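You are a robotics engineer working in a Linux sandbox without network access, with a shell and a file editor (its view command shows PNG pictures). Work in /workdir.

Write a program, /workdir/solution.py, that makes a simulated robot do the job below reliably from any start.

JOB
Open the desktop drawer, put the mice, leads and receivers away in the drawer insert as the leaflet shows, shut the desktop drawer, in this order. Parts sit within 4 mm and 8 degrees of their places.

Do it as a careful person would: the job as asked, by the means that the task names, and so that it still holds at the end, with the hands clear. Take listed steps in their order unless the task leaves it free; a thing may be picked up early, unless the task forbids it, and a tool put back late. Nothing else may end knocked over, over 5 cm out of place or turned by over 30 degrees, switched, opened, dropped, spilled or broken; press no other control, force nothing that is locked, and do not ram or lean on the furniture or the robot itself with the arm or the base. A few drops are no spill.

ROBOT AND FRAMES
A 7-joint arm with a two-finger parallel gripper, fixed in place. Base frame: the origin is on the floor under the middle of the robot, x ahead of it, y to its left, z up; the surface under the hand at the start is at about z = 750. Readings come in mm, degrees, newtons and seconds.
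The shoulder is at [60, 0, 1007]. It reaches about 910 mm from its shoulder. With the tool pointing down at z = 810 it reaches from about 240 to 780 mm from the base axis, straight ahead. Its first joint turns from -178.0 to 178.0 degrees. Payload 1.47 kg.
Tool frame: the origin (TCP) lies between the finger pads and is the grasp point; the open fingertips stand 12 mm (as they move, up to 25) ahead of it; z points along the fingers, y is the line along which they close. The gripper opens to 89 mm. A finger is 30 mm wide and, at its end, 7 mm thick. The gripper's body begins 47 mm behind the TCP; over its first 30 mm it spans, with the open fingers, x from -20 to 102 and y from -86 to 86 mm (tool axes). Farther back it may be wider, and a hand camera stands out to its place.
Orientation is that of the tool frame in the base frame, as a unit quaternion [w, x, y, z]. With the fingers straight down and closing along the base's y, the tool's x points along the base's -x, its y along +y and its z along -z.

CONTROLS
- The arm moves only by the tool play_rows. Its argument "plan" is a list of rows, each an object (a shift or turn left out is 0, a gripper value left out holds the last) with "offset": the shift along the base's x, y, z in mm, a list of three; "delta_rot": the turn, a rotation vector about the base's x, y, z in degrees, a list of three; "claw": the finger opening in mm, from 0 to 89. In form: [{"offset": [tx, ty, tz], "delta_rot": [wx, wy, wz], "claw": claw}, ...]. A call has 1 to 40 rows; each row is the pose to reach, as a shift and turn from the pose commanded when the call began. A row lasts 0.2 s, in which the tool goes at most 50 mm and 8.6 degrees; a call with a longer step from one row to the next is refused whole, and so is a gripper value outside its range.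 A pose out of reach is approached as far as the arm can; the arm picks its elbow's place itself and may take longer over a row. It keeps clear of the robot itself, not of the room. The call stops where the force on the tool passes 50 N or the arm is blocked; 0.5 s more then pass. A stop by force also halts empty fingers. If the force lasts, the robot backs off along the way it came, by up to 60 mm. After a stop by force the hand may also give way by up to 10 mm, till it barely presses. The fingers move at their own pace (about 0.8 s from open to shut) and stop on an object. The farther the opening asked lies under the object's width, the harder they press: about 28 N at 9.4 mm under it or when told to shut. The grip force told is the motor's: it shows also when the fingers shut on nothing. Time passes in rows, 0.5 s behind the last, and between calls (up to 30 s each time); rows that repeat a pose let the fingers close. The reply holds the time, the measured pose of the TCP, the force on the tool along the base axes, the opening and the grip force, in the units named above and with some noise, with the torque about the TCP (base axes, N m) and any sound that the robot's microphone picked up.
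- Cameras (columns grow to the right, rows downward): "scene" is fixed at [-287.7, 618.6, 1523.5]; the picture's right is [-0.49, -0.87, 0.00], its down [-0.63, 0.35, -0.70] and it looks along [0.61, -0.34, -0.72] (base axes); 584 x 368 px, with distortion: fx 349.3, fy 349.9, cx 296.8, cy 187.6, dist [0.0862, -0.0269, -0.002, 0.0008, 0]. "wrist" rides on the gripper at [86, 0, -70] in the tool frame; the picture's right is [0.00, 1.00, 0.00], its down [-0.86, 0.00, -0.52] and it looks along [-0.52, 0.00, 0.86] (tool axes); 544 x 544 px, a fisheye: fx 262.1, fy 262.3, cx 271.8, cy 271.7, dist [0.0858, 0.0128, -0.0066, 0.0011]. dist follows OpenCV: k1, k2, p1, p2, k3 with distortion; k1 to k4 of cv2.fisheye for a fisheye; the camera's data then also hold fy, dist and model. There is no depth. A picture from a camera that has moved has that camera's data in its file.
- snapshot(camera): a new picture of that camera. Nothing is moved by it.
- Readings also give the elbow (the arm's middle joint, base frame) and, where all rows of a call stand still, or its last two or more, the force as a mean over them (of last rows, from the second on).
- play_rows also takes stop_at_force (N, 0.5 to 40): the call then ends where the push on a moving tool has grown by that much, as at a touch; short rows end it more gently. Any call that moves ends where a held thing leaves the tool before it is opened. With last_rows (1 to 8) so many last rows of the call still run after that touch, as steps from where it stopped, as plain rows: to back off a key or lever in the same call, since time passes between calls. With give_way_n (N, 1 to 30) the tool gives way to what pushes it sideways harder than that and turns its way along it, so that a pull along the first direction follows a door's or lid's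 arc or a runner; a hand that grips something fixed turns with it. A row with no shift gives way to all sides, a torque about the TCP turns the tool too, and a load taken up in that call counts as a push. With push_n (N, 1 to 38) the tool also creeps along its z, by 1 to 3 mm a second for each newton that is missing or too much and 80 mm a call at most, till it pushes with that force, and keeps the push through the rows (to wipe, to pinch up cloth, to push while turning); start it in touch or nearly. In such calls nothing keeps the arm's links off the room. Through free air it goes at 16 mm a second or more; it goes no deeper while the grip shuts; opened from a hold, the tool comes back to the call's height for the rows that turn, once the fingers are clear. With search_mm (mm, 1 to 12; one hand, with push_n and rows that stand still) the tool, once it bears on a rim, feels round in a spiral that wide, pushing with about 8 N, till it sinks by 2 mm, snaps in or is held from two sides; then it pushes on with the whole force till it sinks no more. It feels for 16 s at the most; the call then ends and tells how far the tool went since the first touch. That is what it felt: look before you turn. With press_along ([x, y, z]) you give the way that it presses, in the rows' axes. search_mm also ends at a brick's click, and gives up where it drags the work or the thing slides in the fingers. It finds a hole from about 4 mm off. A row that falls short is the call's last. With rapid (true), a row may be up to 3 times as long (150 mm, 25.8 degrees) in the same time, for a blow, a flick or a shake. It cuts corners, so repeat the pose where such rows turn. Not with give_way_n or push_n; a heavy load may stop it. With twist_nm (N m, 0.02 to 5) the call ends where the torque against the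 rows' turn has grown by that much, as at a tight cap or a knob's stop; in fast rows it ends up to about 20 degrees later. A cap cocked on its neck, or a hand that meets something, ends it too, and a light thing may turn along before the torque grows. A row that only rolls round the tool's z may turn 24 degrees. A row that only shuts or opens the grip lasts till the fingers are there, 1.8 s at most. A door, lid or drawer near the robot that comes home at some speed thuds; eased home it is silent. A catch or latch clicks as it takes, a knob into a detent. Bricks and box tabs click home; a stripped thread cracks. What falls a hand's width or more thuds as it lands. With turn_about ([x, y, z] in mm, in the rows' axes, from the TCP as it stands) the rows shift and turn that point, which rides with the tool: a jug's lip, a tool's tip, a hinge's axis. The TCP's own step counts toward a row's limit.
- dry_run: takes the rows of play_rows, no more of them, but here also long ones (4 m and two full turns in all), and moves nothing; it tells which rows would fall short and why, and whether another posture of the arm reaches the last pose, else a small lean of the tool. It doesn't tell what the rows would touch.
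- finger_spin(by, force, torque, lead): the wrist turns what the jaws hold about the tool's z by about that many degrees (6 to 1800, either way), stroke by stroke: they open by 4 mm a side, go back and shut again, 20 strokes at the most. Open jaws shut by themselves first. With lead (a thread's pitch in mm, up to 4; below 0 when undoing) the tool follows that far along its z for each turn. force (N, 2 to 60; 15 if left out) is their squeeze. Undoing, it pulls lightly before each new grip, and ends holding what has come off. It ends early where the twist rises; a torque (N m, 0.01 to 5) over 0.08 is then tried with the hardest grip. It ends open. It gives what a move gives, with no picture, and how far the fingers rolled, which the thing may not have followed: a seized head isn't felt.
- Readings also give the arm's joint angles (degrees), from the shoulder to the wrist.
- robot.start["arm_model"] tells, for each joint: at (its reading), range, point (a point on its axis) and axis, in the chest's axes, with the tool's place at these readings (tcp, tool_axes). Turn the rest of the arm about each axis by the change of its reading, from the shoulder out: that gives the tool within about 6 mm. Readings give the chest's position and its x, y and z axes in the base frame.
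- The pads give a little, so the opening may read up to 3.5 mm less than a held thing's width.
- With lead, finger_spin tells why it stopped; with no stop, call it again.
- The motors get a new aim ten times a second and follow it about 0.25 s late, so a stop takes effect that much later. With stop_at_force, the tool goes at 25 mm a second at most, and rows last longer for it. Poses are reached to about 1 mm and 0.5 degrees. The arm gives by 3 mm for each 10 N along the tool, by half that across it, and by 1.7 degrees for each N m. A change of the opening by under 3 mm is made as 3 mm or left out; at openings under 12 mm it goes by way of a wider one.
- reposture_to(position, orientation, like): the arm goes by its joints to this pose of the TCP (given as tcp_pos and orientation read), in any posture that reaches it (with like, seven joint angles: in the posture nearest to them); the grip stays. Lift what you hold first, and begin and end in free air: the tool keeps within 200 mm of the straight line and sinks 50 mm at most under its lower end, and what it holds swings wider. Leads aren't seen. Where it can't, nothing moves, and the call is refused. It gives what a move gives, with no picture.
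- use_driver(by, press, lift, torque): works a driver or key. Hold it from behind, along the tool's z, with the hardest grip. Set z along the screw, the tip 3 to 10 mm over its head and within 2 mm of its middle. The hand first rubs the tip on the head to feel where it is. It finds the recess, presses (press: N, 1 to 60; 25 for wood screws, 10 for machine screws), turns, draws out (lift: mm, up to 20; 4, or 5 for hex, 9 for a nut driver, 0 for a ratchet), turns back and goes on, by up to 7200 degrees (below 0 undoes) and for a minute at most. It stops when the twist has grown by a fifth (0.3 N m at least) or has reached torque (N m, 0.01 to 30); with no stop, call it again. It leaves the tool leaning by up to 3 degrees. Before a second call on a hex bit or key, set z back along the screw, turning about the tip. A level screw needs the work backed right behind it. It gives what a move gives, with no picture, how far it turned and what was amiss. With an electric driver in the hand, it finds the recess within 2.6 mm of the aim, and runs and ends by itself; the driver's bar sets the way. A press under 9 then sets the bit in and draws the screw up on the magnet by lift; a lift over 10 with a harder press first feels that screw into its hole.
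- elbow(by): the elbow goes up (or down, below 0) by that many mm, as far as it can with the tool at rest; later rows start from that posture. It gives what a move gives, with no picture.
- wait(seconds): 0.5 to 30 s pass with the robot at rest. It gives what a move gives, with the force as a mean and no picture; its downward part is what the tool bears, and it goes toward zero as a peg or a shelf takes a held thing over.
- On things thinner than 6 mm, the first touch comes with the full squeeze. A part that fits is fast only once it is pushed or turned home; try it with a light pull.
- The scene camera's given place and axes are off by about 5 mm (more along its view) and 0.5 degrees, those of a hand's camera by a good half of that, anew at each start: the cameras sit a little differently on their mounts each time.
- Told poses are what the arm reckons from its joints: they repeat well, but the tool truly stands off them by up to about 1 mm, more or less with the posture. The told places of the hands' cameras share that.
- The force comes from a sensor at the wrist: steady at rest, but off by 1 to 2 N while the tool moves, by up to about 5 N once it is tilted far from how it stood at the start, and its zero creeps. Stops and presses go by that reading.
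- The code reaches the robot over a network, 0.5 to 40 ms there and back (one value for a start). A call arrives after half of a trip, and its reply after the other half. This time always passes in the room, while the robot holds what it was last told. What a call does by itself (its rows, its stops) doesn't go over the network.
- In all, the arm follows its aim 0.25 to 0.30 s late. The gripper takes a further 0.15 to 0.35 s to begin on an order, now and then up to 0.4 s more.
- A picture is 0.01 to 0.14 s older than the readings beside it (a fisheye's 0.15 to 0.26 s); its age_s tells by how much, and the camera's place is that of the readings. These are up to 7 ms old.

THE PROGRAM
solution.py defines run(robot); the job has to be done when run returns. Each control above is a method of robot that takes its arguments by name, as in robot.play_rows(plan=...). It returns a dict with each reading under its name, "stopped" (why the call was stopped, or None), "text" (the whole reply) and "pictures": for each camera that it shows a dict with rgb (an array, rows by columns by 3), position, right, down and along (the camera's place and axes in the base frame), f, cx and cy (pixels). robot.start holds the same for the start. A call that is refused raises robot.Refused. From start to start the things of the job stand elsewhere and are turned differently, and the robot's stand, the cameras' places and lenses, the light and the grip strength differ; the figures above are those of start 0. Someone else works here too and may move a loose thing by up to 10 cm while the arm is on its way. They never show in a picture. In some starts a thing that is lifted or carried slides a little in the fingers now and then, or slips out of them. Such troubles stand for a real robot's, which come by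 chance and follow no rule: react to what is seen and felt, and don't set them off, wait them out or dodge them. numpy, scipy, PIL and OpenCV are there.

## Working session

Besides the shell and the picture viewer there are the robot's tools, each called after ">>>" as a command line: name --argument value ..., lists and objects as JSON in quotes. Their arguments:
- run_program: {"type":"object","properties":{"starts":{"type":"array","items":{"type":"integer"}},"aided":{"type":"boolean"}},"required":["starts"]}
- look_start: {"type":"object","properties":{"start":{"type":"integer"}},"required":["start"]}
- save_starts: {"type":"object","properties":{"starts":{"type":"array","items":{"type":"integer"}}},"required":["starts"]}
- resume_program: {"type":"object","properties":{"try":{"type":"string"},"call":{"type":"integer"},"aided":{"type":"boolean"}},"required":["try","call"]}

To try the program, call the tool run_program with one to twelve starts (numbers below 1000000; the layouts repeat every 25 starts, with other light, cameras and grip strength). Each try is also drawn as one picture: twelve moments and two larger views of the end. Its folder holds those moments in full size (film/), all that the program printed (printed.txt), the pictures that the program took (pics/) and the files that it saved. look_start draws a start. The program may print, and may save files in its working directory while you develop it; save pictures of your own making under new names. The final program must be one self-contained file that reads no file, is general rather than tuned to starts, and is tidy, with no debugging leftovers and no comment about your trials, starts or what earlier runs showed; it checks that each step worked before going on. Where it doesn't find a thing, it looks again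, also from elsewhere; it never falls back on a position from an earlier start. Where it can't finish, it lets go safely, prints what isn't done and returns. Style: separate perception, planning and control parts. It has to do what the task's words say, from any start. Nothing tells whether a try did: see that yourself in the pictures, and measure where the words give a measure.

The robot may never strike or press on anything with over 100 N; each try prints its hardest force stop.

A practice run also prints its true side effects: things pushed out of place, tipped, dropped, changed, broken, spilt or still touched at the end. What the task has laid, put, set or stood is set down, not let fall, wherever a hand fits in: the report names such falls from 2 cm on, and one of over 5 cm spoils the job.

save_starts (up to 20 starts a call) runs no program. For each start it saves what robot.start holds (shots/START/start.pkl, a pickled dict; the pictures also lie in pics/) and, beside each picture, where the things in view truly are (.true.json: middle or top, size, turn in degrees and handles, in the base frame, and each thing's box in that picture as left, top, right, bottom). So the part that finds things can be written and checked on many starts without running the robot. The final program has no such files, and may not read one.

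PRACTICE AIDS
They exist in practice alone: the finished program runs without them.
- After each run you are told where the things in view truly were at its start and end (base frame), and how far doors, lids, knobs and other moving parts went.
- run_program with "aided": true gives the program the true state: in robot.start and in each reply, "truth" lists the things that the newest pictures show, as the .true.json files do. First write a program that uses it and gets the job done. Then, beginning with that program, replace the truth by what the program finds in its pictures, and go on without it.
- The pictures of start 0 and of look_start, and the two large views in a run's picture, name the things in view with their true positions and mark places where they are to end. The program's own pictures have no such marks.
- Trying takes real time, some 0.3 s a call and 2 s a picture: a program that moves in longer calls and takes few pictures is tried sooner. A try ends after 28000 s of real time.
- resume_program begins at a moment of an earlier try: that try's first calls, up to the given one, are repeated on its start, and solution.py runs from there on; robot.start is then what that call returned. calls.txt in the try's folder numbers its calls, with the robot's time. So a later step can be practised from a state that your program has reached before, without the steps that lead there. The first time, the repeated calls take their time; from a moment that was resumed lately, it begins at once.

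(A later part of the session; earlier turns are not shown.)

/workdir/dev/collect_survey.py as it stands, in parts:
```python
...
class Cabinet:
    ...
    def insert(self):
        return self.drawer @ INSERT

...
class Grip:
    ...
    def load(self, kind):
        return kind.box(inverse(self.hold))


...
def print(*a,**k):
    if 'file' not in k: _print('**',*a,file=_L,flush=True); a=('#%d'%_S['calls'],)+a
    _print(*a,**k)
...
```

```bash
cd /workdir; cat src/d_planning.py
```

```text
# ======================================================================================
# Planning
# ======================================================================================

SHOULDER = np.array([60.0, 0.0, 1007.0])
WRIST_BEHIND_TCP, WRIST_OFFSET = 247.0, 76.0
MAX_STRETCH = 640.0       # from the shoulder to the wrist
MAX_WRIST_ROLL = 166.0    # of the last joint
FINGER_PLAY = 14.0        # by so much the fingers open wider than what they go for
LOOK_HEIGHT = 55.0        # from so far above its grip the hand looks at a thing
HOVER = 22.0              # so far over the insert a thing is held while its place is looked at
HEADROOM = 100.0          # so far up the way has to be free from a grip


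def pointing_down(azimuth, lean=0.0):
    """A tool orientation with the camera on the azimuth's side, raised by the lean."""
    return turn(z=azimuth) @ turn(x=180) @ turn(y=lean)


def raised(pose, height):
    return shift(z=height) @ pose


def wrist_of(tool):
    return tool[:3, 3] - WRIST_BEHIND_TCP * tool[:3, 2] - SHOULDER


def wrist_roll(tool):
    """The last joint's angle at this tool pose, with the elbow up."""
    return wrap(bearing(wrist_of(tool)) - bearing(tool[:3, 0]))


def stretch(tool):
    wrist = wrist_of(tool)
    outward = unit(wrist * (1, 1, 0))
    outward = unit(outward - tool[:3, 2] * (outward @ tool[:3, 2]))
    return float(np.linalg.norm(wrist - WRIST_OFFSET * outward))


def within_reach(tool):
    return 150 < stretch(tool) < MAX_STRETCH and abs(wrist_roll(tool)) < MAX_WRIST_ROLL


def elbow_up_joints(tool):
    """Rough joint angles for a tool pose, with the arm in an upright plane."""
    upper_arm, forearm = 297.7, 351.2
    wrist, length = wrist_of(tool), min(stretch(tool), MAX_STRETCH)
    lean = np.degrees(np.arctan2(tool[:3, 2] @ unit(wrist * (1, 1, 0)), -tool[2, 2]))
    rise = np.arcsin(np.clip((wrist[2] - WRIST_OFFSET * np.sin(np.radians(lean))) / length, -1, 1))
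    spread = np.arccos((upper_arm ** 2 + length ** 2 - forearm ** 2) / (2 * upper_arm * length))
    bend = np.arccos((upper_arm ** 2 + forearm ** 2 - length ** 2) / (2 * upper_arm * forearm))
    shoulder, elbow = 79.8 - np.degrees(rise + spread), 202.9 - np.degrees(bend)
    return [bearing(wrist), shoulder, 0, elbow, 0, 180 - shoulder - elbow - lean, wrist_roll(tool)]


@functools.lru_cache(maxsize=None)
def hand_points(opening):
    """Points on the hand. The fingers' points come first; their count is given too."""
    fingers = np.vstack([box.surface(8) for box in finger_boxes(opening)])
    rest = np.vstack([box.surface(14) for box in (HAND_BODY, *HAND_FITTINGS)])
    return np.vstack([fingers, rest]), len(fingers)


def least_distance(points, boxes, enough=30.0):
    """The distance between the points and the nearest box, told exactly up to enough."""
    middle = points.mean(0)
    radius = np.linalg.norm(points - middle, axis=1).max()
    near = [box for box in boxes if box.distance(middle) < radius + enough]
    return min([enough] + [float(box.distance(points).min()) for box in near])


class Room:
    """What the hand has to keep clear of: obstacles, and floors that it may come close to."""

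    def __init__(self, world):
        *walls, insert = world.cabinet.boxes()
        self.cabinet = world.cabinet
        self.obstacles = walls + [thing.box for thing in world.things()]
        self.floors = [insert, Box((-2000, 2000), (-2000, 2000), (0, DESK_HEIGHT))]

    def clearance(self, tool, opening, load=None):
        """The room left round the hand and round its load, a box in the tool frame."""
        points, fingers = hand_points(round(opening))
        points = apply(tool, points)
        parts = [points[:fingers]] + ([apply(tool, load.surface(10))] if load else [])
        lowest = np.vstack(parts)
        lowest = lowest[lowest[:, 2] < lowest[:, 2].min() + 15]
        return min(least_distance(points[fingers:], self.obstacles + self.floors) - 3,
                   least_distance(lowest, self.floors) + 7,
                   *(least_distance(part, self.obstacles) for part in parts))

    def way_out(self, tool, opening, load=None):
        """Poses that lead from a grip to where the way up is free, and the room left on the way."""
        forward = shift(*self.cabinet.pose[:3, 1] * -35)
        for way in ([tool], [tool, raised(tool, 5), forward @ raised(tool, 5)]):
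            poses = way + [raised(way[-1], height) for height in np.linspace(20, HEADROOM, 5)]
            if not (within_reach(tool) and within_reach(poses[-1])):
                return None, 0.0
            room = np.inf
            for pose in poses:
                room = min(room, self.clearance(pose, opening, None if pose is tool else load))
                if room < 2:
                    break
            else:
                return way, room
            if pose is tool:
                break
        return None, 0.0

    def route(self, start, goal, roll_now, opening, load=None):
        """Legs that lead up from start, across as low as is safe, and down to goal."""
        roll = roll_now + wrap(wrist_roll(start) - roll_now)
        swing = wrap(bearing(wrist_of(goal)) - bearing(wrist_of(start))) - (wrist_roll(goal) - roll)
        lowest = max(start[2, 3], goal[2, 3])
        for level in lowest + np.arange(0, 300, 15):
            first, last = (raised(pose, level - pose[2, 3]) for pose in (start, goal))
            across = Leg(first, last, swing)
            if self.is_free(across, 12, opening, load):
                return [Leg(start, first), across, Leg(last, goal)]
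        return None

    def is_free(self, leg, margin, opening, load=None):
        count = 2 + int(max(np.linalg.norm(leg.way) / 15, abs(leg.swing) / 8))
        return all(self.clearance(leg.at(share), opening, load) > margin
                   for share in np.linspace(0, 1, count))

    def hides(self, tool, point):
        """Whether the drawer's front stands between the hand's camera and the point."""
        return bool(self.cabinet.front_box().grown(4).hides(apply(tool, CAMERA), np.array([point]))[0])


class Leg:
    """A straight move on which the tool swings about the vertical by a given angle."""

    def __init__(self, start, goal, swing=None):
        if swing is None:
            swing = wrap(bearing(goal[:3, 0]) - bearing(start[:3, 0]))
        self.start, self.swing = start, swing
        self.way = goal[:3, 3] - start[:3, 3]
        self.tilt = difference(start, turn(z=-swing) @ goal)[1]

    def at(self, share):
        pose = turn(z=share * self.swing) @ turn(*share * self.tilt) @ self.start
        pose[:3, 3] = self.start[:3, 3] + share * self.way
        return pose

    def rows(self, step):
        """Poses at most step mm and 8 degrees apart, setting off and arriving gently."""
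        rows = max(np.linalg.norm(self.way) / step, (abs(self.swing) + np.linalg.norm(self.tilt)) / 8)
        if rows < 0.01:
            return []
        paces = np.r_[1 / 3, 2 / 3, np.ones(max(int(np.ceil(rows)) - 2, 0)), 2 / 3, 1 / 3]
        return [self.at(share) for share in np.cumsum(paces) / paces.sum()]


@dataclass(eq=False)
class Grip:
    hold: np.ndarray      # the tool in the thing's frame, once the fingers are shut
    approach: np.ndarray  # the same before; the fingers may come aslant and right the thing
    width: float
    cost: float

    @property
    def opening(self):
        return min(self.width + FINGER_PLAY, FULL_OPENING)

    def load(self, kind):
        return kind.box(inverse(self.hold))


@functools.lru_cache(maxsize=None)
def grips_for(kind):
    """The ways to take a thing from above, plainest first."""
    width, length, _ = kind.size
    sides = [(90, width), (-90, width)]
    if kind is LEAD:
        sides += [(0, length), (180, length)]
    small = kind is RECEIVER
    grips = []
    for (azimuth, span), lean, aside, slant in itertools.product(
            sides, (0, 10, -10, 18, -18, 28), (0,) if small else (0, 11, -11), (0,) if small else (0, 9, -9)):
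        height = kind.grip_height + FINGER_HALF_WIDTH * abs(np.sin(np.radians(lean)))
        tips = turn(z=azimuth) @ shift(aside, 0, height)
        tool = pointing_down(0, lean) @ shift(z=-fingertip_reach(span))
        cost = abs(lean) / 6 + abs(aside) / 5 + abs(slant) / 2 + 10 * (span != width)
        grips.append(Grip(tips @ tool, tips @ turn(x=slant) @ tool, span, cost))
    return sorted(grips, key=lambda grip: grip.cost)


@dataclass(eq=False)
class Transfer:
    thing: Thing
    grip: Grip
    goal: np.ndarray
    cost: float
    place: Place = None  # if the goal is in the insert


def plan_transfer(world, thing, goal=None, place=None):
    """The best way to take the thing and, if a goal is given, to put it there; or None."""
    room = Room(world.without(thing))

    def penalty(tool, grip):
        way, spare = room.way_out(tool, grip.opening, grip.load(thing.kind))
        return np.inf if way is None else max(12 - spare, 0) / 2 + max(abs(wrist_roll(tool)) - 140, 0) / 10

    best, least = None, np.inf
    for grip in grips_for(thing.kind):
        if grip.cost >= least:
            break
        if not within_reach(thing.pose @ grip.approach):
            continue
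        if place and room.hides(raised(goal @ grip.hold, place.depth + HOVER), goal[:3, 3]):
            continue
        cost = grip.cost if goal is None else grip.cost + penalty(goal @ grip.hold, grip)
        if cost < least:
            cost += penalty(thing.pose @ grip.approach, grip)
            if cost < least:
                best, least = Transfer(thing, grip, goal, cost, place), cost
    return best


def cheapest(transfers):
    return min(filter(None, transfers), key=lambda transfer: transfer.cost, default=None)


def plan_stowing(world, thing):
    """The best way to put the thing into an empty place for its kind, or None."""
    def goal(place):
        pose = world.pose_of(place)
        about_face = thing.kind is RECEIVER and pose[:3, 0] @ thing.pose[:3, 0] < 0
        return pose @ END_FOR_END if about_face else pose

    return cheapest(plan_transfer(world, thing, goal(place), place)
                    for place in world.empty_places(thing.kind))


def can_be_stowed(world, thing, pose):
    """Whether, with the drawer open, the thing or its riders can go from this pose to the insert."""
    parts = world.moved(thing, pose)
    earlier = STOWING_ORDER[:STOWING_ORDER.index(parts[-1].kind)] if thing.kind is not STAND else ()
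    rest = [other for other in world.without(thing).loose if other.kind not in earlier]
    then = replace(world, loose=rest + parts).with_drawer_open()
    return all(plan_stowing(then, part) for part in parts if part.kind is not STAND)


def plan_parking(world, thing):
    """A way to put the thing elsewhere on the desk, from where it can be stowed; or None."""
    if plan_transfer(world, thing):
        for spot in itertools.islice(parking_spots(world, thing), 30):
            transfer = plan_transfer(world, thing, spot)
            if transfer and can_be_stowed(world, thing, spot):
                return transfer
    return None


def plan_making_room(world, things):
    """A way to park one of the things or, if none can be, one of their neighbours."""
    def nearness(other):
        return min(gap(other.pose, thing.pose)[0] for thing in things)

    neighbours = [other for other in world.loose if other not in things and nearness(other) < 160]
    candidates = [thing for thing in things + sorted(neighbours, key=nearness) if thing.kind is not RECEIVER]
    return next(filter(None, (plan_parking(world, thing) for thing in candidates)), None)


def in_the_way(world):
    """The things that the drawer would push, or that couldn't be stowed once it is open."""
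    sweep = drawer_sweep(world.cabinet)
    things = [thing for thing in world.loose if thing.kind is not RECEIVER]
    return ([thing for thing in things if least_distance(thing.box.surface(10), sweep) < 6]
            or [thing for thing in things if not can_be_stowed(world, thing, thing.pose)])


def handle_grip(cabinet):
    """The tool pose for the drawer's handle, leaning away from the front panel."""
    side = 0 if abs(wrist_roll(cabinet.pose @ shift(*HANDLE) @ pointing_down(0))) < 90 else 180
    return cabinet.drawer @ shift(*HANDLE) @ turn(x=20) @ pointing_down(side) @ shift(z=-12)


def drawer_sweep(cabinet):
    """The room that the drawer, its handle and the hand on it take up on their way out."""
    reach = DRAWER_TRAVEL - HANDLE[1]
    return [Box((-HALF_FRONT, HALF_FRONT), (-DRAWER_TRAVEL, 20), (0, CABINET_TOP), cabinet.pose),
            Box((-53, 53), (-reach - 6, 0), (46, 62), cabinet.pose),
            Box((-16, 16), (-reach - 45, 0), (33, 100), cabinet.pose)]


def parking_spots(world, thing):
    """Free poses on the desk, out of the drawer's way, the handiest first."""
    cabinet = world.cabinet
    here = inverse(cabinet.pose) @ thing.pose
    yaws = [bearing(here[:3, 0])] if thing.kind is STAND else [0, 90, -90]
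    (left, right), (front, _) = DESK_STRIP
    spots = grid(np.arange(left + 60, right - 59, 20), np.arange(front + 35, 0, 15), yaws)
    radii = np.linalg.norm((apply(cabinet.pose, spots * (1, 1, 0)) - SHOULDER)[:, :2], axis=1)
    costs = (np.linalg.norm(spots[:, :2] - here[:2, 3], axis=1) + 1.5 * np.abs(spots[:, 2] - yaws[0])
             + 3 * np.maximum(np.abs(radii - 480) - 150, 0))
    outline = thing.kind.box().surface(15)
    taken = [other.box.grown(24) for other in world.without(thing).loose]
    taken += [box.grown(14) for box in drawer_sweep(cabinet)]
    taken.append(Box((-HALF_FRONT - 50, HALF_FRONT + 50), (-DRAWER_TRAVEL, 260), (0, 100), cabinet.pose))
    offered = [here]
    for x, y, yaw in spots[np.argsort(costs)]:
        local = shift(x, y) @ turn(z=yaw)
        if any(np.all(np.less(gap(local, other), (26, 20))) for other in offered):
            continue
        points = apply(cabinet.pose @ local, outline)
        if (apply(local, outline)[:, 1].min() > front + 12 and least_distance(points, taken) > 0
                and world.is_bare(points[thing.box.distance(points) > 25])):
            offered.append(local)
            yield cabinet.pose @ local


def vantage(cabinet, x, y, height, lean):
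    """A pose from which the camera looks down on the desk, with the cabinet at the picture's top."""
    pose = cabinet.pose @ shift(x, y, height) @ pointing_down(90, lean)
    inward = shift(*unit((SHOULDER - pose[:3, 3]) * (1, 1, 0)) * 10)
    while stretch(pose) > MAX_STRETCH - 20:
        pose = inward @ pose
    return pose
```

```bash
cd /workdir; cat src/e_control.py src/f_skills.py src/g_job.py
```

```text
# ======================================================================================
# Control
# ======================================================================================

ROWS_PER_CALL = 40
SQUEEZE = 12.0  # the fingers are asked to shut by so much more than a thing is wide


class Trouble(Exception):
    """A step didn't work out. It may, after another look."""


class Slipped(Trouble):
    """The held thing has left the fingers."""


class Arm:
    """Moves the arm and the fingers, and keeps the latest reading."""

    def __init__(self, robot):
        self.robot = robot
        self.note(robot.start)
        self.aim = self.pose  # the pose last commanded, from which the next rows count

    def note(self, reading):
        w, x, y, z = reading["orientation"]
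        self.pose = shift(*reading["tcp_pos"])
        self.pose[:3, :3] = Rotation.from_quat([x, y, z, w]).as_matrix()
        self.opening = reading["gripper_width"]
        self.elbow_swing, self.roll = reading["joint angles"][2], reading["joint angles"][6]
        self.stopped = reading["stopped"]
        self.holds_something = reading["grasp_force"] > 5 and self.opening > 3

    def call(self, control, aim=None, **arguments):
        try:
            self.note(getattr(self.robot, control)(**arguments))
        except self.robot.Refused as refusal:
            raise Trouble(f"{control} was refused: {refusal}") from refusal
        way, spin = difference(self.pose if aim is None or self.stopped else aim, self.pose)
        on_course = np.linalg.norm(way) < 2.5 and np.linalg.norm(spin) < 1.5
        self.aim = nudged(self.pose, -0.8 * way, -0.8 * spin) if on_course else self.pose
        if self.stopped and "left the tool" in self.stopped:
            raise Slipped("the thing slipped out of the fingers")

    def play(self, poses, **options):
        """Go through the poses, until a call is stopped."""
        for first in range(0, len(poses), ROWS_PER_CALL):
            batch = poses[first:first + ROWS_PER_CALL]
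            moves = [difference(self.aim, pose) for pose in batch]
            self.call("play_rows", batch[-1], **options,
                      plan=[{"offset": way.tolist(), "delta_rot": spin.tolist()} for way, spin in moves])
            if self.stopped:
                return

    def travel(self, legs, step=40):
        """Follow the legs through free air, with a pause at each corner."""
        poses = []
        for leg in legs:
            rows = leg.rows(step)
            poses += rows + rows[-1:]
        self.play(poses)
        if self.stopped:
            raise Trouble(f"the arm was stopped on its way: {self.stopped}")
        distance, angle = gap(self.pose, legs[-1].at(1))
        if distance > 3 or angle > 2:
            raise Trouble("the arm fell short of where it should go")

    def move(self, *poses, step=25):
        self.travel([Leg(start, goal) for start, goal in zip((self.aim, *poses), poses)], step)

    def feel(self, goal, force, step):
        """Go straight for the goal, step mm a row, till the hand meets something. True if it does."""
        leg = Leg(self.aim, goal)
        rows = max(int(np.ceil(np.linalg.norm(leg.way) / step)), 1)
        self.play([leg.at((row + 1) / rows) for row in range(rows)], stop_at_force=force)
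        return bool(self.stopped)

    def creep(self, *poses):
        """Go slowly through the poses, where there is little room."""
        for pose in poses:
            if self.feel(pose, 8, 5):
                raise Trouble("the hand has met something")

    def open_to(self, opening):
        if abs(opening - self.opening) > 2:
            self.call("play_rows", self.aim, plan=[{"claw": float(opening)}] * 3)

    def shut_on(self, width):
        """Shut the fingers. True if they have stopped on something about this wide."""
        self.call("play_rows", self.aim, plan=[{"claw": float(max(width - SQUEEZE, 0))}] * 3)
        return self.holds(width)

    def holds(self, width):
        return -4.5 < self.opening - width < 3

    def keep_elbow_up(self):
        if abs(self.elbow_swing) > 25:
            self.call("elbow", by=200)

    def reposture(self, pose):
        x, y, z, w = Rotation.from_matrix(pose[:3, :3]).as_quat()
        self.call("reposture_to", position=pose[:3, 3].tolist(),
                  orientation=[float(v) for v in (w, x, y, z)],
                  like=[float(angle) for angle in elbow_up_joints(pose)])


class Cameras:
    """Takes pictures and makes views of them."""

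    def __init__(self, robot, arm):
        self.robot, self.arm = robot, arm
        self.mount = inverse(arm.pose) @ told_camera_pose(robot.start["pictures"]["wrist"])

    def picture(self, camera):
        return self.robot.snapshot(camera=camera)["pictures"][camera]

    def scene(self):
        picture = self.picture("scene")
        return View(picture, told_camera_pose(picture))

    def wrist(self):
        hand = [box.grown(1).placed(self.arm.pose)
                for box in (*finger_boxes(self.arm.opening), HAND_BODY)]
        return View(self.picture("wrist"), self.arm.pose @ self.mount, hand)

    def calibrate(self, views):
        """Find how the hand's camera sits, from its views with open fingers; gives them corrected."""
        mount = find_camera_mount([view.picture for view in views], self.mount)
        if mount is None:
            return views
        change, self.mount = inverse(self.mount) @ mount, mount
        return [View(view.picture, view.pose @ change, view.blinds) for view in views]


# ======================================================================================
# Skills: looking round, handling things and working the drawer
# ======================================================================================

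# Vantages, in the cabinet's frame: x, y, height, lean.
FRONT_VANTAGE = (0, -190, 300, 35)
DESK_VANTAGES = [[(-320, -170, 290, 14), (0, -190, 290, 14), (320, -170, 290, 14)],
                 [(400, -110, 220, 20), (150, -230, 220, 22), (-150, -230, 220, 22), (-400, -110, 220, 20)]]
DRAWER_VANTAGES = [(-120, -130, 190, 24), (120, -130, 190, 24)]
# Where a thing that doesn't go in is tried next: along the tool's x and y, in units of its play.
PROBES = [(0, 0), (1, 0), (-1, 0), (0, 1), (0, -1), (2, 0), (-2, 0), (1, 1), (-1, -1), (1, -1), (-1, 1),
          (3, 0), (-3, 0)]


class Driver:
    """Takes the hand from one pose to another, round what is in the room."""

    def __init__(self, arm):
        self.arm = arm

    def go(self, world, goal, load=None):
        arm, room = self.arm, Room(world)
        if load is None:
            arm.keep_elbow_up()
        legs = room.route(arm.aim, goal, arm.roll, arm.opening, load)
        if legs is None:
            raise Trouble("there is no free way")
        if room.is_free(legs[-1], 7, arm.opening, load):
            arm.travel(legs)
        else:
            arm.travel(legs[:-1])
            arm.creep(goal)


class Lookout:
    """Takes the hand's camera to where it can see, and keeps what is known up to date."""

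    def __init__(self, arm, cameras):
        self.arm, self.cameras, self.driver = arm, cameras, Driver(arm)

    def views_from(self, world, vantages):
        poses = [vantage(world.cabinet, *numbers) for numbers in vantages]
        if gap(self.arm.pose, poses[-1])[0] < gap(self.arm.pose, poses[0])[0]:
            poses.reverse()
        views = []
        for pose in poses:
            self.driver.go(world, pose)
            if abs(self.arm.elbow_swing) > 90:
                self.arm.reposture(pose)
            self.arm.open_to(FULL_OPENING)
            views.append(self.cameras.wrist())
        return views

    def leaflet_guesses(self):
        """Where the leaflet may stand: as the fixed camera shows it, then as the hand's does."""
        yield guess_leaflet(self.cameras.scene())
        for heading in (0, 45, 90, -45, -90):
            self.arm.reposture(turn(z=heading) @ shift(400, 0, DESK_HEIGHT + 400) @ pointing_down(0, 60))
            yield guess_leaflet(self.cameras.wrist())

    def find_cabinet(self):
        """Find the cabinet, read its leaflet and look over the desk. Gives the world."""
        for leaflet, match in self.leaflet_guesses():
            if match < 0.6:
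                continue
            world = World(Cabinet(leaflet @ inverse(LEAFLET_FOOT), leaflet), [])
            self.arm.reposture(vantage(world.cabinet, *FRONT_VANTAGE))
            views = self.views_from(world, [FRONT_VANTAGE]) + self.views_from(world, DESK_VANTAGES[0])
            views = self.cameras.calibrate(views)
            leaflet = fit_leaflet(leaflet, views[:1])
            if leaflet is None:
                continue
            pose, mice = fit_cabinet(leaflet @ inverse(LEAFLET_FOOT), views), read_leaflet(leaflet, views[0])
            if pose is not None and mice:
                world = World(Cabinet(pose, leaflet), places_for(mice))
                self.survey(world, views)
                return world
        raise Trouble("the cabinet and its leaflet are not to be seen")

    def survey(self, world, views=()):
        """Find all things anew, from further vantages too while any are missing."""
        in_drawer = self.check_drawer(world) if world.cabinet.opened > 100 else []
        views, boxes = list(views), world.cabinet.boxes()
        world.maps = []
        for vantages in DESK_VANTAGES:
            views = views or self.views_from(world, vantages)
            world.maps += [SurfaceMap(view, world.cabinet.pose, DESK_STRIP, "desk", boxes) for view in views]
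            things = find_things(world.maps, boxes)
            for stand in [thing for thing in things if thing.kind is STAND]:
                things += receivers_in(stand, [surface.view for surface in world.maps])
            world.loose, views = things + in_drawer, []
            if all(len(world.all_loose(kind)) >= len(world.empty_places(kind)) for kind in STOWING_ORDER):
                return

    def check_drawer(self, world):
        """See which places are filled. Gives the things that lie elsewhere in the drawer."""
        views = self.views_from(world, DRAWER_VANTAGES)
        self.locate_insert(world, views, 4)
        for place in world.places:
            place.filled = self.is_seated(world, place, views)
        blinds = [world.cabinet.front_box()] + world.cabinet.carcass_boxes()
        ranges = [(-size / 2, size / 2) for size in INSERT_SIZE]
        maps = [SurfaceMap(view, world.cabinet.insert, ranges, "insert", blinds) for view in views]
        placed = replace(world, loose=[]).things()
        return [thing for thing in find_things(maps, blinds)
                if thing.kind is not STAND and not any(overlap(thing, other) for other in placed)]

    @staticmethod
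    def locate_insert(world, views, error, blinds=()):
        blinds = [world.cabinet.front_box(), *blinds] + [thing.box.grown(3) for thing in world.things()]
        fit = fit_insert(world.cabinet.insert, views, error, blinds)
        if fit.support > 0.5:
            world.cabinet = world.cabinet.with_insert_at(fit.pose)

    @staticmethod
    def find_at(world, place, views):
        """The thing of the place's kind that lies in or on the place, or None."""
        fit = fit_thing(place.kind, world.pose_of(place), views, 3, "insert", [world.cabinet.front_box()])
        return Thing(place.kind, fit.pose) if fit.support > 0.5 and has_marks(place.kind, fit.pose, views) else None

    def is_seated(self, world, place, views):
        thing = self.find_at(world, place, views)
        return thing is not None and bool(np.all(np.less(gap(thing.pose, world.pose_of(place)), (3.3, 6))))

    def look_at(self, world, thing):
        """Measure the thing and its neighbours from nearby."""
        view = self.cameras.wrist()
        for other in world.loose:
            if other is not thing and other.kind is not RECEIVER and gap(other.pose, thing.pose)[0] < 150:
                self.measure(world, other, view, 5)
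        self.confirm(world, thing, view, 5)

    def confirm(self, world, thing, view, error):
        if not self.measure(world, thing, view, 1 if thing.kind is RECEIVER else error):
            raise Trouble(f"the {thing.kind.name} is no longer where it was")

    @staticmethod
    def measure(world, thing, view, error):
        """Correct the thing's pose from the view. False if it doesn't show there."""
        blinds = world.cabinet.boxes()[:-1] + [other.box for other in world.without(thing).things()]
        backdrop = "desk" if thing.pose[2, 3] < DESK_HEIGHT + 5 else "insert"
        fit = fit_thing(thing.kind, thing.pose, [view], error, backdrop, blinds)
        if fit.support < 0.4 or fit.seen < 0.3:
            return False
        for part, moved in zip([thing, *world.riders(thing)], world.moved(thing, fit.pose)):
            part.pose = moved.pose
        return True


class Handler:
    """Takes things, carries them and sets them down."""

    def __init__(self, arm, lookout):
        self.arm, self.lookout, self.driver = arm, lookout, Driver(arm)

    def carry_out(self, world, transfer):
        thing = transfer.thing
        transfer = self.reach_for(world, transfer)
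        hold = self.take(world, transfer)
        rest = world.without(thing)
        if transfer.place:
            pose = self.put_into(rest, transfer, hold)
            world.cabinet = rest.cabinet
        else:
            pose = self.put_on_desk(rest, transfer)
        world.loose = rest.loose + world.moved(thing, pose)
        if transfer.place:
            if not self.lookout.is_seated(rest, transfer.place, [self.lookout.cameras.wrist()]):
                raise Trouble(f"the {thing.kind.name} doesn't sit in its place")
            world.loose, transfer.place.filled = rest.loose, True

    @staticmethod
    def way_in(world, tool, transfer):
        """The poses that lead down to a grip, from where the way up is free."""
        way, _ = Room(world).way_out(tool, transfer.grip.opening, transfer.grip.load(transfer.thing.kind))
        return way and way[::-1]

    def reach_for(self, world, transfer):
        """Bring the hand over the thing and look at it. Gives the transfer, planned anew if need be."""
        thing, looked = transfer.thing, False
        for _ in range(4):
            way = self.way_in(world.without(thing), thing.pose @ transfer.grip.approach, transfer)
            if way is None:
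                transfer = plan_transfer(world, thing, transfer.goal, transfer.place)
                if transfer is None:
                    break
                continue
            hover = raised(way[0], LOOK_HEIGHT)
            if looked and np.all(np.less(gap(self.arm.pose, hover), 12)):
                self.arm.move(hover)
                return transfer
            self.arm.open_to(transfer.grip.opening)
            self.driver.go(world, hover)
            self.lookout.look_at(world, thing)
            looked = True
        raise Trouble(f"there is no room to grip the {thing.kind.name}")

    def take(self, world, transfer):
        thing, grip = transfer.thing, transfer.grip
        way = self.way_in(world.without(thing), thing.pose @ grip.approach, transfer)
        self.arm.creep(*way)
        self.lookout.confirm(world, thing, self.lookout.cameras.wrist(), 2)
        off_x, _, off_z = apply(inverse(thing.pose @ grip.approach), self.arm.pose[:3, 3])
        if np.any(np.greater(gap(self.arm.pose, thing.pose @ grip.approach), (5, 8))):
            raise Trouble(f"the {thing.kind.name} has moved")
        if not self.arm.shut_on(grip.width):
            raise Trouble(f"the fingers have missed the {thing.kind.name}")
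        self.arm.creep(*way[-2::-1], raised(way[0], 15))
        return grip.hold @ shift(off_x, 0, off_z)

    def put_on_desk(self, world, transfer):
        arm, grip, kind = self.arm, transfer.grip, transfer.thing.kind
        way = self.way_in(world, transfer.goal @ grip.hold, transfer)
        self.driver.go(world, raised(way[0], 15), grip.load(kind))
        arm.creep(*way[:-1])
        arm.feel(raised(way[-1], -4), 4, 2.5)
        self.let_go(grip.opening, way[-2::-1])
        return transfer.goal

    def put_into(self, world, transfer, hold):
        arm, place, kind = self.arm, transfer.place, transfer.thing.kind
        on_place = inverse(world.pose_of(place)) @ transfer.goal
        self.driver.go(world, raised(transfer.goal @ hold, place.depth + HOVER), transfer.grip.load(kind))
        for _ in range(2):
            view = self.lookout.cameras.wrist()
            hold = fit_held(kind, arm.pose, hold, view)
            self.lookout.locate_insert(world, [view], 1.5, [kind.box(arm.pose @ inverse(hold)).grown(1)])
            tool = world.pose_of(place) @ on_place @ hold
            if self.feel_in(tool, place):
                self.let_go(transfer.grip.width + 10)
                return world.pose_of(place)
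            arm.move(raised(arm.aim, HOVER), raised(tool, place.depth + HOVER))
        raise Trouble(f"the {kind.name} doesn't go into its place")

    def feel_in(self, tool, place):
        """Lower the held thing into its place, a little aside each time that it meets the rim."""
        arm, height = self.arm, 7
        for x, y in PROBES[:place.kind.probes]:
            aim = shift(*(tool[:3, 0] * x + tool[:3, 1] * y) * (1, 1, 0) * place.kind.play) @ tool
            arm.move(raised(arm.aim, max(aim[2, 3] + place.depth + height - arm.aim[2, 3], 0)),
                     raised(aim, place.depth + height))
            arm.feel(raised(aim, -3), 3, 1.5)
            left = arm.pose[2, 3] - aim[2, 3]
            if left < place.depth / 2:
                return True
            height = max(left + 3 - place.depth, 3)
        return False

    def let_go(self, opening, way=()):
        if not self.arm.holds_something:
            raise Slipped("the fingers are empty")
        self.arm.open_to(min(opening, FULL_OPENING))
        self.arm.creep(*way)
        self.arm.move(raised(self.arm.pose, LOOK_HEIGHT))

    def move_drawer(self, world, opened):
        """Pull or push the drawer by its handle until it meets its stop."""
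        arm, start = self.arm, world.cabinet.opened
        tool = handle_grip(world.cabinet)
        over = tool @ shift(z=-60)
        arm.open_to(HANDLE_THICKNESS + 20)
        self.driver.go(world, over)
        arm.creep(tool)
        if not arm.shut_on(HANDLE_THICKNESS):
            raise Trouble("the fingers have missed the handle")
        taken, outward = arm.pose, -world.cabinet.pose[:3, 1]
        way = opened - start
        for length, step in ((way - np.sign(way) * 10, 5), (way + np.sign(way) * 10, 1.5)):
            if arm.feel(shift(*outward * length) @ taken, 9, step):
                break
        moved = (arm.pose[:3, 3] - taken[:3, 3]) @ outward
        world.cabinet = replace(world.cabinet, opened=start + moved)
        arm.open_to(HANDLE_THICKNESS + 20)
        arm.move(arm.pose @ shift(z=-60))
        if abs(world.cabinet.opened - opened) > 6:
            raise Trouble("the drawer has stopped short")


# ======================================================================================
# The job
# ======================================================================================

TRIES = 6  # at one step


class Job:
    def __init__(self, robot):
        self.arm = Arm(robot)
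        self.lookout = Lookout(self.arm, Cameras(robot, self.arm))
        self.handler = Handler(self.arm, self.lookout)
        self.world = None
        self.stand_home = None  # where the stand has to go back to

    def do(self):
        self.world = self.lookout.find_cabinet()
        self.persist(self.open_drawer)
        for kind in STOWING_ORDER:
            while self.world.empty_places(kind):
                self.persist(self.stow, kind)
        self.persist(self.check_insert)
        self.persist(self.shut_drawer)
        self.persist(self.return_stand)

    def persist(self, step, *arguments):
        """Do a step. After a trouble, look at everything anew and try again."""
        for tries_left in reversed(range(TRIES)):
            try:
                return step(*arguments)
            except Trouble as trouble:
                if not tries_left:
                    raise
                print(f"Looking again, as {trouble}.")
            self.free_hand()
            self.lookout.survey(self.world)

    def free_hand(self):
        """Set down what the fingers hold, and lift them clear."""
        arm = self.arm
        if arm.holds_something:
            arm.feel(raised(arm.pose, -150), 4, 4)
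        arm.open_to(min(arm.opening + 10, FULL_OPENING))
        arm.move(raised(arm.pose, LOOK_HEIGHT))

    def make_room(self, things):
        transfer = plan_making_room(self.world, things)
        if transfer is None:
            raise Trouble(f"there is no way to move the {things[0].kind.name}")
        try:
            self.handler.carry_out(self.world, transfer)
        finally:
            if transfer.thing.kind is STAND and self.stand_home is None:
                self.stand_home = transfer.thing.pose

    def open_drawer(self):
        for _ in range(3 * len(self.world.loose) + 1):
            things = in_the_way(self.world)
            if not things:
                self.lookout.survey(self.world)
                things = in_the_way(self.world)
            if not things:
                self.handler.move_drawer(self.world, DRAWER_TRAVEL)
                self.lookout.check_drawer(self.world)
                return
            self.make_room(things)
        raise Trouble("the drawer's way doesn't get clear")

    def stow(self, kind):
        things = self.world.all_loose(kind)
        if not things:
            raise Trouble(f"a {kind.name} is not to be seen")
        for _ in range(4):
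            transfer = cheapest(plan_stowing(self.world, thing) for thing in things)
            if transfer:
                return self.handler.carry_out(self.world, transfer)
            self.make_room(things if kind is not RECEIVER else self.world.all_loose(STAND))
            things = self.world.all_loose(kind)
        raise Trouble(f"there is no way to stow the {kind.name}")

    def check_insert(self):
        self.lookout.check_drawer(self.world)

    def shut_drawer(self):
        self.handler.move_drawer(self.world, 0)

    def return_stand(self):
        if self.stand_home is None:
            return
        transfer = cheapest(plan_transfer(self.world, stand, self.stand_home)
                            for stand in self.world.all_loose(STAND))
        if transfer is None:
            raise Trouble("there is no way to put the stand back")
        self.handler.carry_out(self.world, transfer)


def run(robot):
    job = Job(robot)
    try:
        job.do()
        job.lookout.views_from(job.world, [FRONT_VANTAGE])
        print("Done.")
    except Trouble as trouble:
        print(f"Giving up, as {trouble}.")
        job.free_hand()
```

```bash
cd /workdir; cat dev/hook.py dev/rec.py dev/lg.sh dev/ed.py dev/lib.py; cat dev/t6.py; ls runs
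```

```text
# ---------------- DEV HOOK ----------------
import pickle as _pk, sys as _sys, time as _time, traceback as _tb
np.set_printoptions(suppress=True,linewidth=200,precision=1)
_L=open('log.txt','w'); _S={'n':0,'truth':None,'t':0,'calls':0}
def _log(*a): print(*a,file=_L,flush=True)
def _vec(T): return np.r_[T[:3,3],Rotation.from_matrix(T[:3,:3]).as_rotvec(degrees=True)]
def _who():
    f=_sys._getframe(2);n=[]
    while f and len(n)<6:
        if not f.f_code.co_name.startswith(('_','<')): n.append(f.f_code.co_name)
        f=f.f_back
    return '<'.join(n)
_call=Arm.call
def _c(self,control,aim=None,**a):
    _S['calls']+=1
    try: _call(self,control,aim,**a)
    finally:
        r=self._r
        _log('#%d'%_S['calls'],'t%.0f'%r['t'],_who(),len(a.get('plan',[])),self.pose[:3,3],'' if aim is None else 'e%s'%(self.pose-aim)[:3,3],'w',self.opening,'g',r['grasp_force'],'F',r['force'],'j',np.round(r['joint angles']).astype(int),self.stopped or '', (r['text'][r['text'].find('sound'):][:60] if 'sound' in r['text'] else ''))
Arm.call=_c
_note=Arm.note
def _n(self,r): self._r=r; _note(self,r)
Arm.note=_n
def _p(self,camera):
    r=self.robot.snapshot(camera=camera); _S['n']+=1; _S['calls']+=1; _S['truth']=r.get('truth')
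    J=_S.get('job');W=J and J.world
    st=W and dict(cab=(W.cabinet.pose,W.cabinet.leaflet,W.cabinet.opened),loose=[(t.kind.name,t.pose) for t in W.loose],filled=[p.filled for p in W.places])
    _pk.dump(dict(picture=r['pictures'][camera],truth=r.get('truth'),tool=self.arm.pose,opening=self.arm.opening,mount=self.mount,who=_who(),state=st,call=_S['calls'],extra=_S.get('extra')),open('p%03d.pkl'%_S['n'],'wb'))
    _log('#%d PIC %d'%(_S['calls'],_S['n']),_who(),'cpu %.0f'%_time.process_time())
    return r['pictures'][camera]
Cameras.picture=_p
_NM={'white travel mouse':WHITE_MOUSE,'black travel mouse':BLACK_MOUSE,'tied lead':LEAD,'white receiver':RECEIVER,'receiver stand':STAND}
def _err(kind,pose):
    ts=[t for t in _S['truth'] or [] if _NM.get(t['name']) is kind]
    if not ts: return ''
    c=apply(pose,(0,0,kind.size[2]/2)); t=min(ts,key=lambda t:np.linalg.norm(t['centre']-c))
    T=shift(*t['centre'])@turn(z=t['yaw']-(90 if kind is STAND else 0))
    e=_vec(inverse(T)@pose@shift(z=kind.size[2]/2))
    if kind in (STAND,RECEIVER): e[5]=(wrap(bearing(pose[:3,0])-bearing(T[:3,0]))+90)%180-90; e[3:5]=0
    return 'err '+str(e)
def _wrap(name,show):
    f=globals()[name]
    def g(*a,**k):
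        r=f(*a,**k)
        try: _log('   ',name,show(r,*a))
        except Exception as e: _log('   ',name,'?',e)
        return r
    globals()[name]=g
_wrap('fit_held',lambda r,kind,tool,hold,*a: None if r is None else '%s change %s prior %s post %s'%(kind.name,_vec(hold@inverse(r)),_err(kind,tool@inverse(hold)),_err(kind,tool@inverse(r))))
_wrap('fit_insert',lambda r,pose,*a:'%.2f seen %.2f change %s'%(r.support,r.seen,_vec(inverse(pose)@r.pose)))
_wrap('find_camera_mount',lambda r,p,m: r is not None and _vec(inverse(m)@r))
_wrap('find_things',lambda r,*a:[t.kind.name+str(t.pose[:2,3].round()) for t in r])
_wrap('receivers_in',lambda r,*a:len(r))
_wrap('fit_cabinet',lambda r,*a:r is not None and _vec(r))
_ft=fit_thing
def fit_thing(kind,pose,*a,**k):
    r=_ft(kind,pose,*a,**k)
    if _sys._getframe(1).f_code.co_name!='find_things': _log('    fit',kind.name,'%.2f seen %.2f'%(r.support,r.seen),'change',_vec(inverse(pose)@r.pose)[[0,1,5]],_err(kind,r.pose))
    return r
_co=Handler.carry_out
def _carry(self,world,tr):
    _S['extra']=dict(kind=tr.thing.kind.name,hold=tr.grip.hold,goal=tr.goal,place=tr.place and world.places.index(tr.place))
    h=tr.grip.hold;C=inverse(world.cabinet.pose)
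    _log('== TRANSFER',tr.thing.kind.name,_vec(C@tr.thing.pose)[[0,1,5]],'->',_vec(C@tr.goal)[[0,1,5]],'place' if tr.place else 'desk','az%d lean%d cost %.1f'%(bearing(h[:3,0]),round(np.degrees(np.arcsin(h[2,0]))),tr.cost))
    return _co(self,world,tr)
Handler.carry_out=_carry
_fi=Handler.feel_in
def _f(self,tool,place):
    n=_S['calls'];r=_fi(self,tool,place);d=self.arm.pose[:3,3]-tool[:3,3]
    _log('    feel_in',place.kind.name,r,'probes',(_S['calls']-n)//2,'at',np.array([d@tool[:3,0],d@tool[:3,1],d[2]]));return r
Handler.feel_in=_f
_ji=Job.__init__
def _j(self,robot): _S['job']=None; _ji(self,robot); _S['job']=self
Job.__init__=_j
_print=print
def print(*a,**k):
    if 'file' not in k: _print('**',*a,file=_L,flush=True); a=('#%d'%_S['calls'],)+a
    _print(*a,**k)
_run=run
def run(robot):
    t0=_time.time()
    try: _run(robot)
    except Exception: _print(_tb.format_exc()[-900:]); _log(_tb.format_exc())
    _print('calls',_S['calls'],'pics',_S['n'],'cpu %.0f wall %.0f'%(_time.process_time(),_time.time()-t0))
from lib import *
NM={'white travel mouse':WHITE_MOUSE,'black travel mouse':BLACK_MOUSE,'tied lead':LEAD,'white receiver':RECEIVER,'receiver stand':STAND}
KN={k.name:k for k in NM.values()}
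def rdir(run): return sorted(glob.glob('/workdir/runs/%s*'%run))[0]
def load(run,n):
    r=pickle.load(open(rdir(run)+'/p%03d.pkl'%n,'rb'))
    if n<=5 and os.path.exists(rdir(run)+'/p006.pkl') and not r['state']: r['mount0']=r['mount'];r['mount']=pickle.load(open(rdir(run)+'/p006.pkl','rb'))['mount']
    hand=[b.grown(1).placed(r['tool']) for b in (*finger_boxes(r['opening']),HAND_BODY)]
    r['view']=View(r['picture'],r['tool']@r['mount'],hand) if r['picture'].get('model')=='fisheye' else View(r['picture'],told_camera_pose(r['picture']))
    if r['state']:
        s=r['state'];W=World(Cabinet(*s['cab']),places_for([WHITE_MOUSE]*2+[BLACK_MOUSE]*2),[Thing(KN[k],p) for k,p in s['loose']])
        for p,f in zip(W.places,s['filled']): p.filled=f
        r['world']=W
    r['things']=[Thing(NM[t['name']],shift(*t['centre'])@turn(z=t['yaw']-(90 if NM[t['name']] is STAND else 0))@shift(z=-NM[t['name']].size[2]/2)) for t in r['truth'] or [] if t['name'] in NM]
    return r
def every(run):
    for f in sorted(glob.glob(rdir(run)+'/p[0-9]*.pkl')): yield int(f[-7:-4]),load(run,int(f[-7:-4]))
def near(r,kind,P=None):
    P=r['tool'][:3,3] if P is None else P
    return min([t for t in r['things'] if t.kind is kind],key=lambda t:np.linalg.norm(t.middle-P),default=None)
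def zoom(v,P,half,size=300,gamma=.6):
    c=v.project(np.array(P));h=half*270/np.linalg.norm(P-v.eye);s=size/2/h
    g=(np.stack(np.meshgrid(np.arange(size),np.arange(size)),-1)+.5)/s-.5+c-h
    return (255*(np.clip(v.colours(g),0,255)/255)**gamma).astype('u1')
#!/bin/bash
# compact log: lg.sh run from to [all]
f=$(ls -d /workdir/runs/$1*|head -1)/log.txt
awk -v a=${2:-0} -v b=${3:-9999} -v all=${4:-0} '/^#/{n=substr($1,2)+0} n>=a&&n<=b{ if($0~/^#/&&$2!="PIC"&&!all) next; print}' $f | sed -E 's/play<(travel<|feel<)?//; s/<(carry_out|persist|do|run|stow|make_room|open_drawer)//g; s/stopped in row ([0-9]+): the force on the tool changed.*/TOUCH \1/; s/ +/ /g; s/\[ /[/g; s/wrist<//; s/ cpu [0-9]+//' | cut -c1-170
def sub(p,a,b):
    p='/workdir/src/'+p; s=open(p).read(); assert s.count(a)>=1,(p,a); open(p,'w').write(s.replace(a,b,1))
def between(p,a,b,new):
    p='/workdir/src/'+p; s=open(p).read(); i=s.index(a); j=s.index(b,i) if b else len(s); open(p,'w').write(s[:i]+new+s[j:])
import glob,pickle,sys,os,time,json
_order=sorted(f for f in glob.glob('/workdir/src/*.py'))
for _f in _order: exec(compile(open(_f).read(),_f,'exec'),globals())
np.set_printoptions(suppress=True,linewidth=200,precision=2)
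from mont import mont
def save(p,im): cv2.imwrite(p,np.ascontiguousarray(np.clip(im,0,255).astype('u1')[...,::-1]) if im.ndim==3 else im)
def snaps(d): return [pickle.load(open(f,'rb')) for f in sorted(glob.glob(d+'/snap*.pkl'))]
def rpose(r):
    T=shift(*r['tcp_pos']);q=r['orientation'];T[:3,:3]=Rotation.from_quat([*q[1:],q[0]]).as_matrix();return T
def vec(T): return np.r_[T[:3,3],Rotation.from_matrix(T[:3,:3]).as_rotvec(degrees=True)]
def dots(im,uv,s,col=(255,0,0),r=0,o=(0,0)):
    for x,y in (uv-o+.5)*s-.5:
        if 0<=x<im.shape[1]-1 and 0<=y<im.shape[0]-1: cv2.circle(im,(int(round(x)),int(round(y))),r,col,-1)
def big(view,s,gamma=1): return cv2.resize((255*(np.clip(view.rgb,0,255)/255)**gamma).astype('u1'),None,fx=s,fy=s,interpolation=cv2.INTER_CUBIC)
def crop(view,shape,pose,size=300,pad=12,gamma=.7,extra=None):
    P=apply(pose,shape.edges(apply(inverse(pose),view.eye)).points);uv=view.project(P)
    c=(uv.min(0)+uv.max(0))/2;h=np.ptp(uv,axis=0).max()/2+pad;s=size/2/h
    g=(np.stack(np.meshgrid(np.arange(size),np.arange(size)),-1)+.5)/s-.5+c-h
    im=(255*(np.clip(view.colours(g),0,255)/255)**gamma).astype('u1').copy()
    dots(im,uv[view.sees(P)],s,r=1,o=c-h)
    if extra is not None: dots(im,view.project(extra),s,(0,255,0),1,c-h)
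    return im
from leaf1 import *
NAMES={'white travel mouse':WHITE_MOUSE,'black travel mouse':BLACK_MOUSE,'tied lead':LEAD,'white receiver':RECEIVER,'receiver stand':STAND}
def truth_things(ts):
    out=[]
    for t in ts:
        if t['name'] in NAMES:
            k=NAMES[t['name']];th=Thing(k,tpose(t)@turn(z=-90 if k is STAND else 0))
            if not any(o.kind is k and gap(o.pose,th.pose)[0]<5 for o in out): out.append(th)
    return out
def compare(found,true):
    s=[]
    for t in true:
        c=[f for f in found if f.kind is t.kind and gap(f.pose,t.pose)[0]<25]
        if not c: s.append('MISS '+t.kind.name);continue
        e=vec(inverse(t.pose)@c[0].pose)
        if t.kind in(STAND,RECEIVER): e[5]=(e[5]+90)%180-90
        s.append('%s%s(%.1f %.1f %.0f)'%('FLIP ' if abs(e[5])>30 else '',t.kind.name[0],e[0],e[1],e[5]))
    s+=['EXTRA '+f.kind.name+str(f.pose[:2,3].round()) for f in found if not any(f.kind is t.kind and gap(f.pose,t.pose)[0]<25 for t in true)]
    return ' '.join(s)
if __name__=='__main__':
  for d in ['runs/009_start17','runs/009_start13','runs/009_start24','runs/010_start22']:
    rs,vs=views(d);ts=[t for r in rs[:16] for t in r['truth']];C,op=cabinet_truth(ts);cab=Cabinet(C,C@LEAFLET_FOOT,op);true=truth_things(ts)
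    for idx in ((0,14,15),(0,),(14,),(15,),(4,),(7,)):
        t=time.time();maps=[SurfaceMap(vs[i],C,DESK_STRIP,'desk',cab.boxes()) for i in idx];f=find_things(maps,cab.boxes())
        f+=[r for s in f if s.kind is STAND for r in receivers_in(s,[vs[i] for i in idx])]
        print(d[-2:],idx,compare(f,true),round(time.time()-t,1))
002_start1
004_start2
005_start22
006_start22
007_start17
008_start22
009_start13
009_start17
009_start24
010_start22
011_start0
012_start0
012_start19
012_start22
012_start7
013_start0
014_start16
014_start17
014_start19
014_start2
014_start22
014_start7
015_start1
015_start10
015_start11
015_start12
015_start14
015_start15
015_start3
015_start4
015_start5
015_start6
015_start8
015_start9
```

```bash
cd /workdir; cat dev/collect_survey.py | tail -30; ls runs/015_start1 runs/015_start9; python - <<'E'
import sys; sys.path.insert(0,'dev')
from rec import *
r=load('015_start1',3)
for t in r['truth']: print({k:(np.round(v,1).tolist() if not isinstance(v,(str,dict,list)) else v) for k,v in t.items()})
E
dev/lg.sh 015_start9 0 12 1; cat runs/015_start9/printed.txt
```

```text
    h=tr.grip.hold;C=inverse(world.cabinet.pose)
    _log('== TRANSFER',tr.thing.kind.name,_vec(C@tr.thing.pose)[[0,1,5]],'->',_vec(C@tr.goal)[[0,1,5]],'place' if tr.place else 'desk','az%d lean%d cost %.1f'%(bearing(h[:3,0]),round(np.degrees(np.arcsin(h[2,0]))),tr.cost))
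    return _co(self,world,tr)
Handler.carry_out=_carry
_fi=Handler.feel_in
def _f(self,tool,place):
    n=_S['calls'];r=_fi(self,tool,place);d=self.arm.pose[:3,3]-tool[:3,3]
    _log('    feel_in',place.kind.name,r,'probes',(_S['calls']-n)//2,'at',np.array([d@tool[:3,0],d@tool[:3,1],d[2]]));return r
Handler.feel_in=_f
_ji=Job.__init__
def _j(self,robot): _S['job']=None; _ji(self,robot); _S['job']=self
Job.__init__=_j
_print=print
def print(*a,**k):
    if 'file' not in k: _print('**',*a,file=_L,flush=True); a=('#%d'%_S['calls'],)+a
    _print(*a,**k)
_run=run
def run(robot):
    t0=_time.time()
    try: _run(robot)
    except Exception: _print(_tb.format_exc()[-900:]); _log(_tb.format_exc())
    _print('calls',_S['calls'],'pics',_S['n'],'cpu %.0f wall %.0f'%(_time.process_time(),_time.time()-t0))

def run(robot):
    job=Job(robot)
    def survey(self,world,views=()):
        job.world=world
        self.views_from(world,DESK_VANTAGES[1])
    Lookout.survey=survey
    job.lookout.find_cabinet()
runs/015_start1:
calls.txt
film
film.png
log.txt
p001.pkl
p002.pkl
p003.pkl
p004.pkl
p005.pkl
p006.pkl
p007.pkl
p008.pkl
p009.pkl
pics
printed.txt
solution.py

runs/015_start9:
calls.txt
film
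film.png
log.txt
p001.pkl
p002.pkl
pics
printed.txt
solution.py
{'name': 'desktop drawer', 'centre': [603.0, 490.0, 780.0], 'handles': [[538.0, 425.0, 805.0]], 'moves': 'slides', 'axis': [-0.71, -0.71, 0.0], 'now': 0.0, 'shut_open': [0.0, 165.0]}
{'name': 'white travel mouse', 'centre': [328.0, 538.0, 766.0], 'size': [56.0, 100.0, 32.0], 'yaw': -1.0, 'tilt': 0, 'foot_top_z': [750.0, 782.0]}
{'name': 'white travel mouse', 'centre': [458.0, 441.0, 766.0], 'size': [56.0, 100.0, 32.0], 'yaw': 6.0, 'tilt': 0, 'foot_top_z': [750.0, 782.0]}
{'name': 'black travel mouse', 'centre': [730.0, 123.0, 766.0], 'size': [56.0, 100.0, 32.0], 'yaw': -175.0, 'tilt': 0, 'foot_top_z': [750.0, 782.0]}
{'name': 'black travel mouse', 'centre': [614.0, 285.0, 766.0], 'size': [56.0, 100.0, 32.0], 'yaw': -89.0, 'tilt': 0, 'foot_top_z': [750.0, 782.0]}
{'name': 'tied lead', 'centre': [523.0, 368.0, 758.0], 'size': [26.0, 82.0, 17.0], 'yaw': -46.0, 'tilt': 0, 'foot_top_z': [750.0, 767.0]}
{'name': 'white receiver', 'centre': [176.0, 385.0, 775.0], 'size': [16.0, 8.0, 33.0], 'yaw': -42.0, 'tilt': 0, 'foot_top_z': [759.0, 792.0]}
{'name': 'tied lead', 'centre': [572.0, 18.0, 758.0], 'size': [26.0, 82.0, 17.0], 'yaw': 132.0, 'tilt': 0, 'foot_top_z': [750.0, 767.0]}
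{'name': 'white receiver', 'centre': [209.0, 356.0, 775.0], 'size': [16.0, 8.0, 33.0], 'yaw': -42.0, 'tilt': 0, 'foot_top_z': [759.0, 792.0]}
{'name': 'leaflet', 'centre': [646.0, 533.0, 971.0], 'size': [420.0, 193.0, 265.0], 'yaw': -45.0, 'tilt': 0, 'foot_top_z': [838.0, 1103.0]}
#1 PIC 1 scene<leaflet_guesses<find_cabinet
#2 t6 reposture<find_cabinet 0 [92.6 416.9 1049.9] w 88.7 g 0.1 F [-0.5, -0.3, 0.7] j [85 -36 -1 149 5 32 -9] 
#3 t7 go<views_from<find_cabinet 5 [92.1 416.9 1049.9] e[-0.1 -0.1 -0.1] w 88.7 g 0.0 F [-0.3, 0.1, 0.2] j [85 -36 0 150 5 32 -8] 
#4 PIC 2 views_from<find_cabinet
#5 t11 go<views_from<find_cabinet 17 [-181.5 433.6 1050.4] e[46.3 -3.1 10.4] w 88.7 g 0.1 F [-0.1, 0.0, 0.4] j [171 -11 -45 116 -21 60 45] 
Traceback (most recent call last):
  File "solution.py", line 1798, in run
    job.lookout.find_cabinet()
    ~~~~~~~~~~~~~~~~~~~~~~~~^^
  File "solution.py", line 1389, in find_cabinet
    views = self.views_from(world, [FRONT_VANTAGE]) + self.views_from(world, DESK_VANTAGES[0])
                                                      ~~~~~~~~~~~~~~~^^^^^^^^^^^^^^^^^^^^^^^^^
  File "solution.py", line 1368, in views_from
    self.driver.go(world, pose)
    ~~~~~~~~~~~~~~^^^^^^^^^^^^^
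  File "solution.py", line 1350, in go
    arm.travel(legs)
    ~~~~~~~~~~^^^^^^
  File "solution.py", line 1253, in travel
    raise Trouble("the arm fell short of where it should go")
<run_path>.Trouble: the arm fell short of where it should go
```

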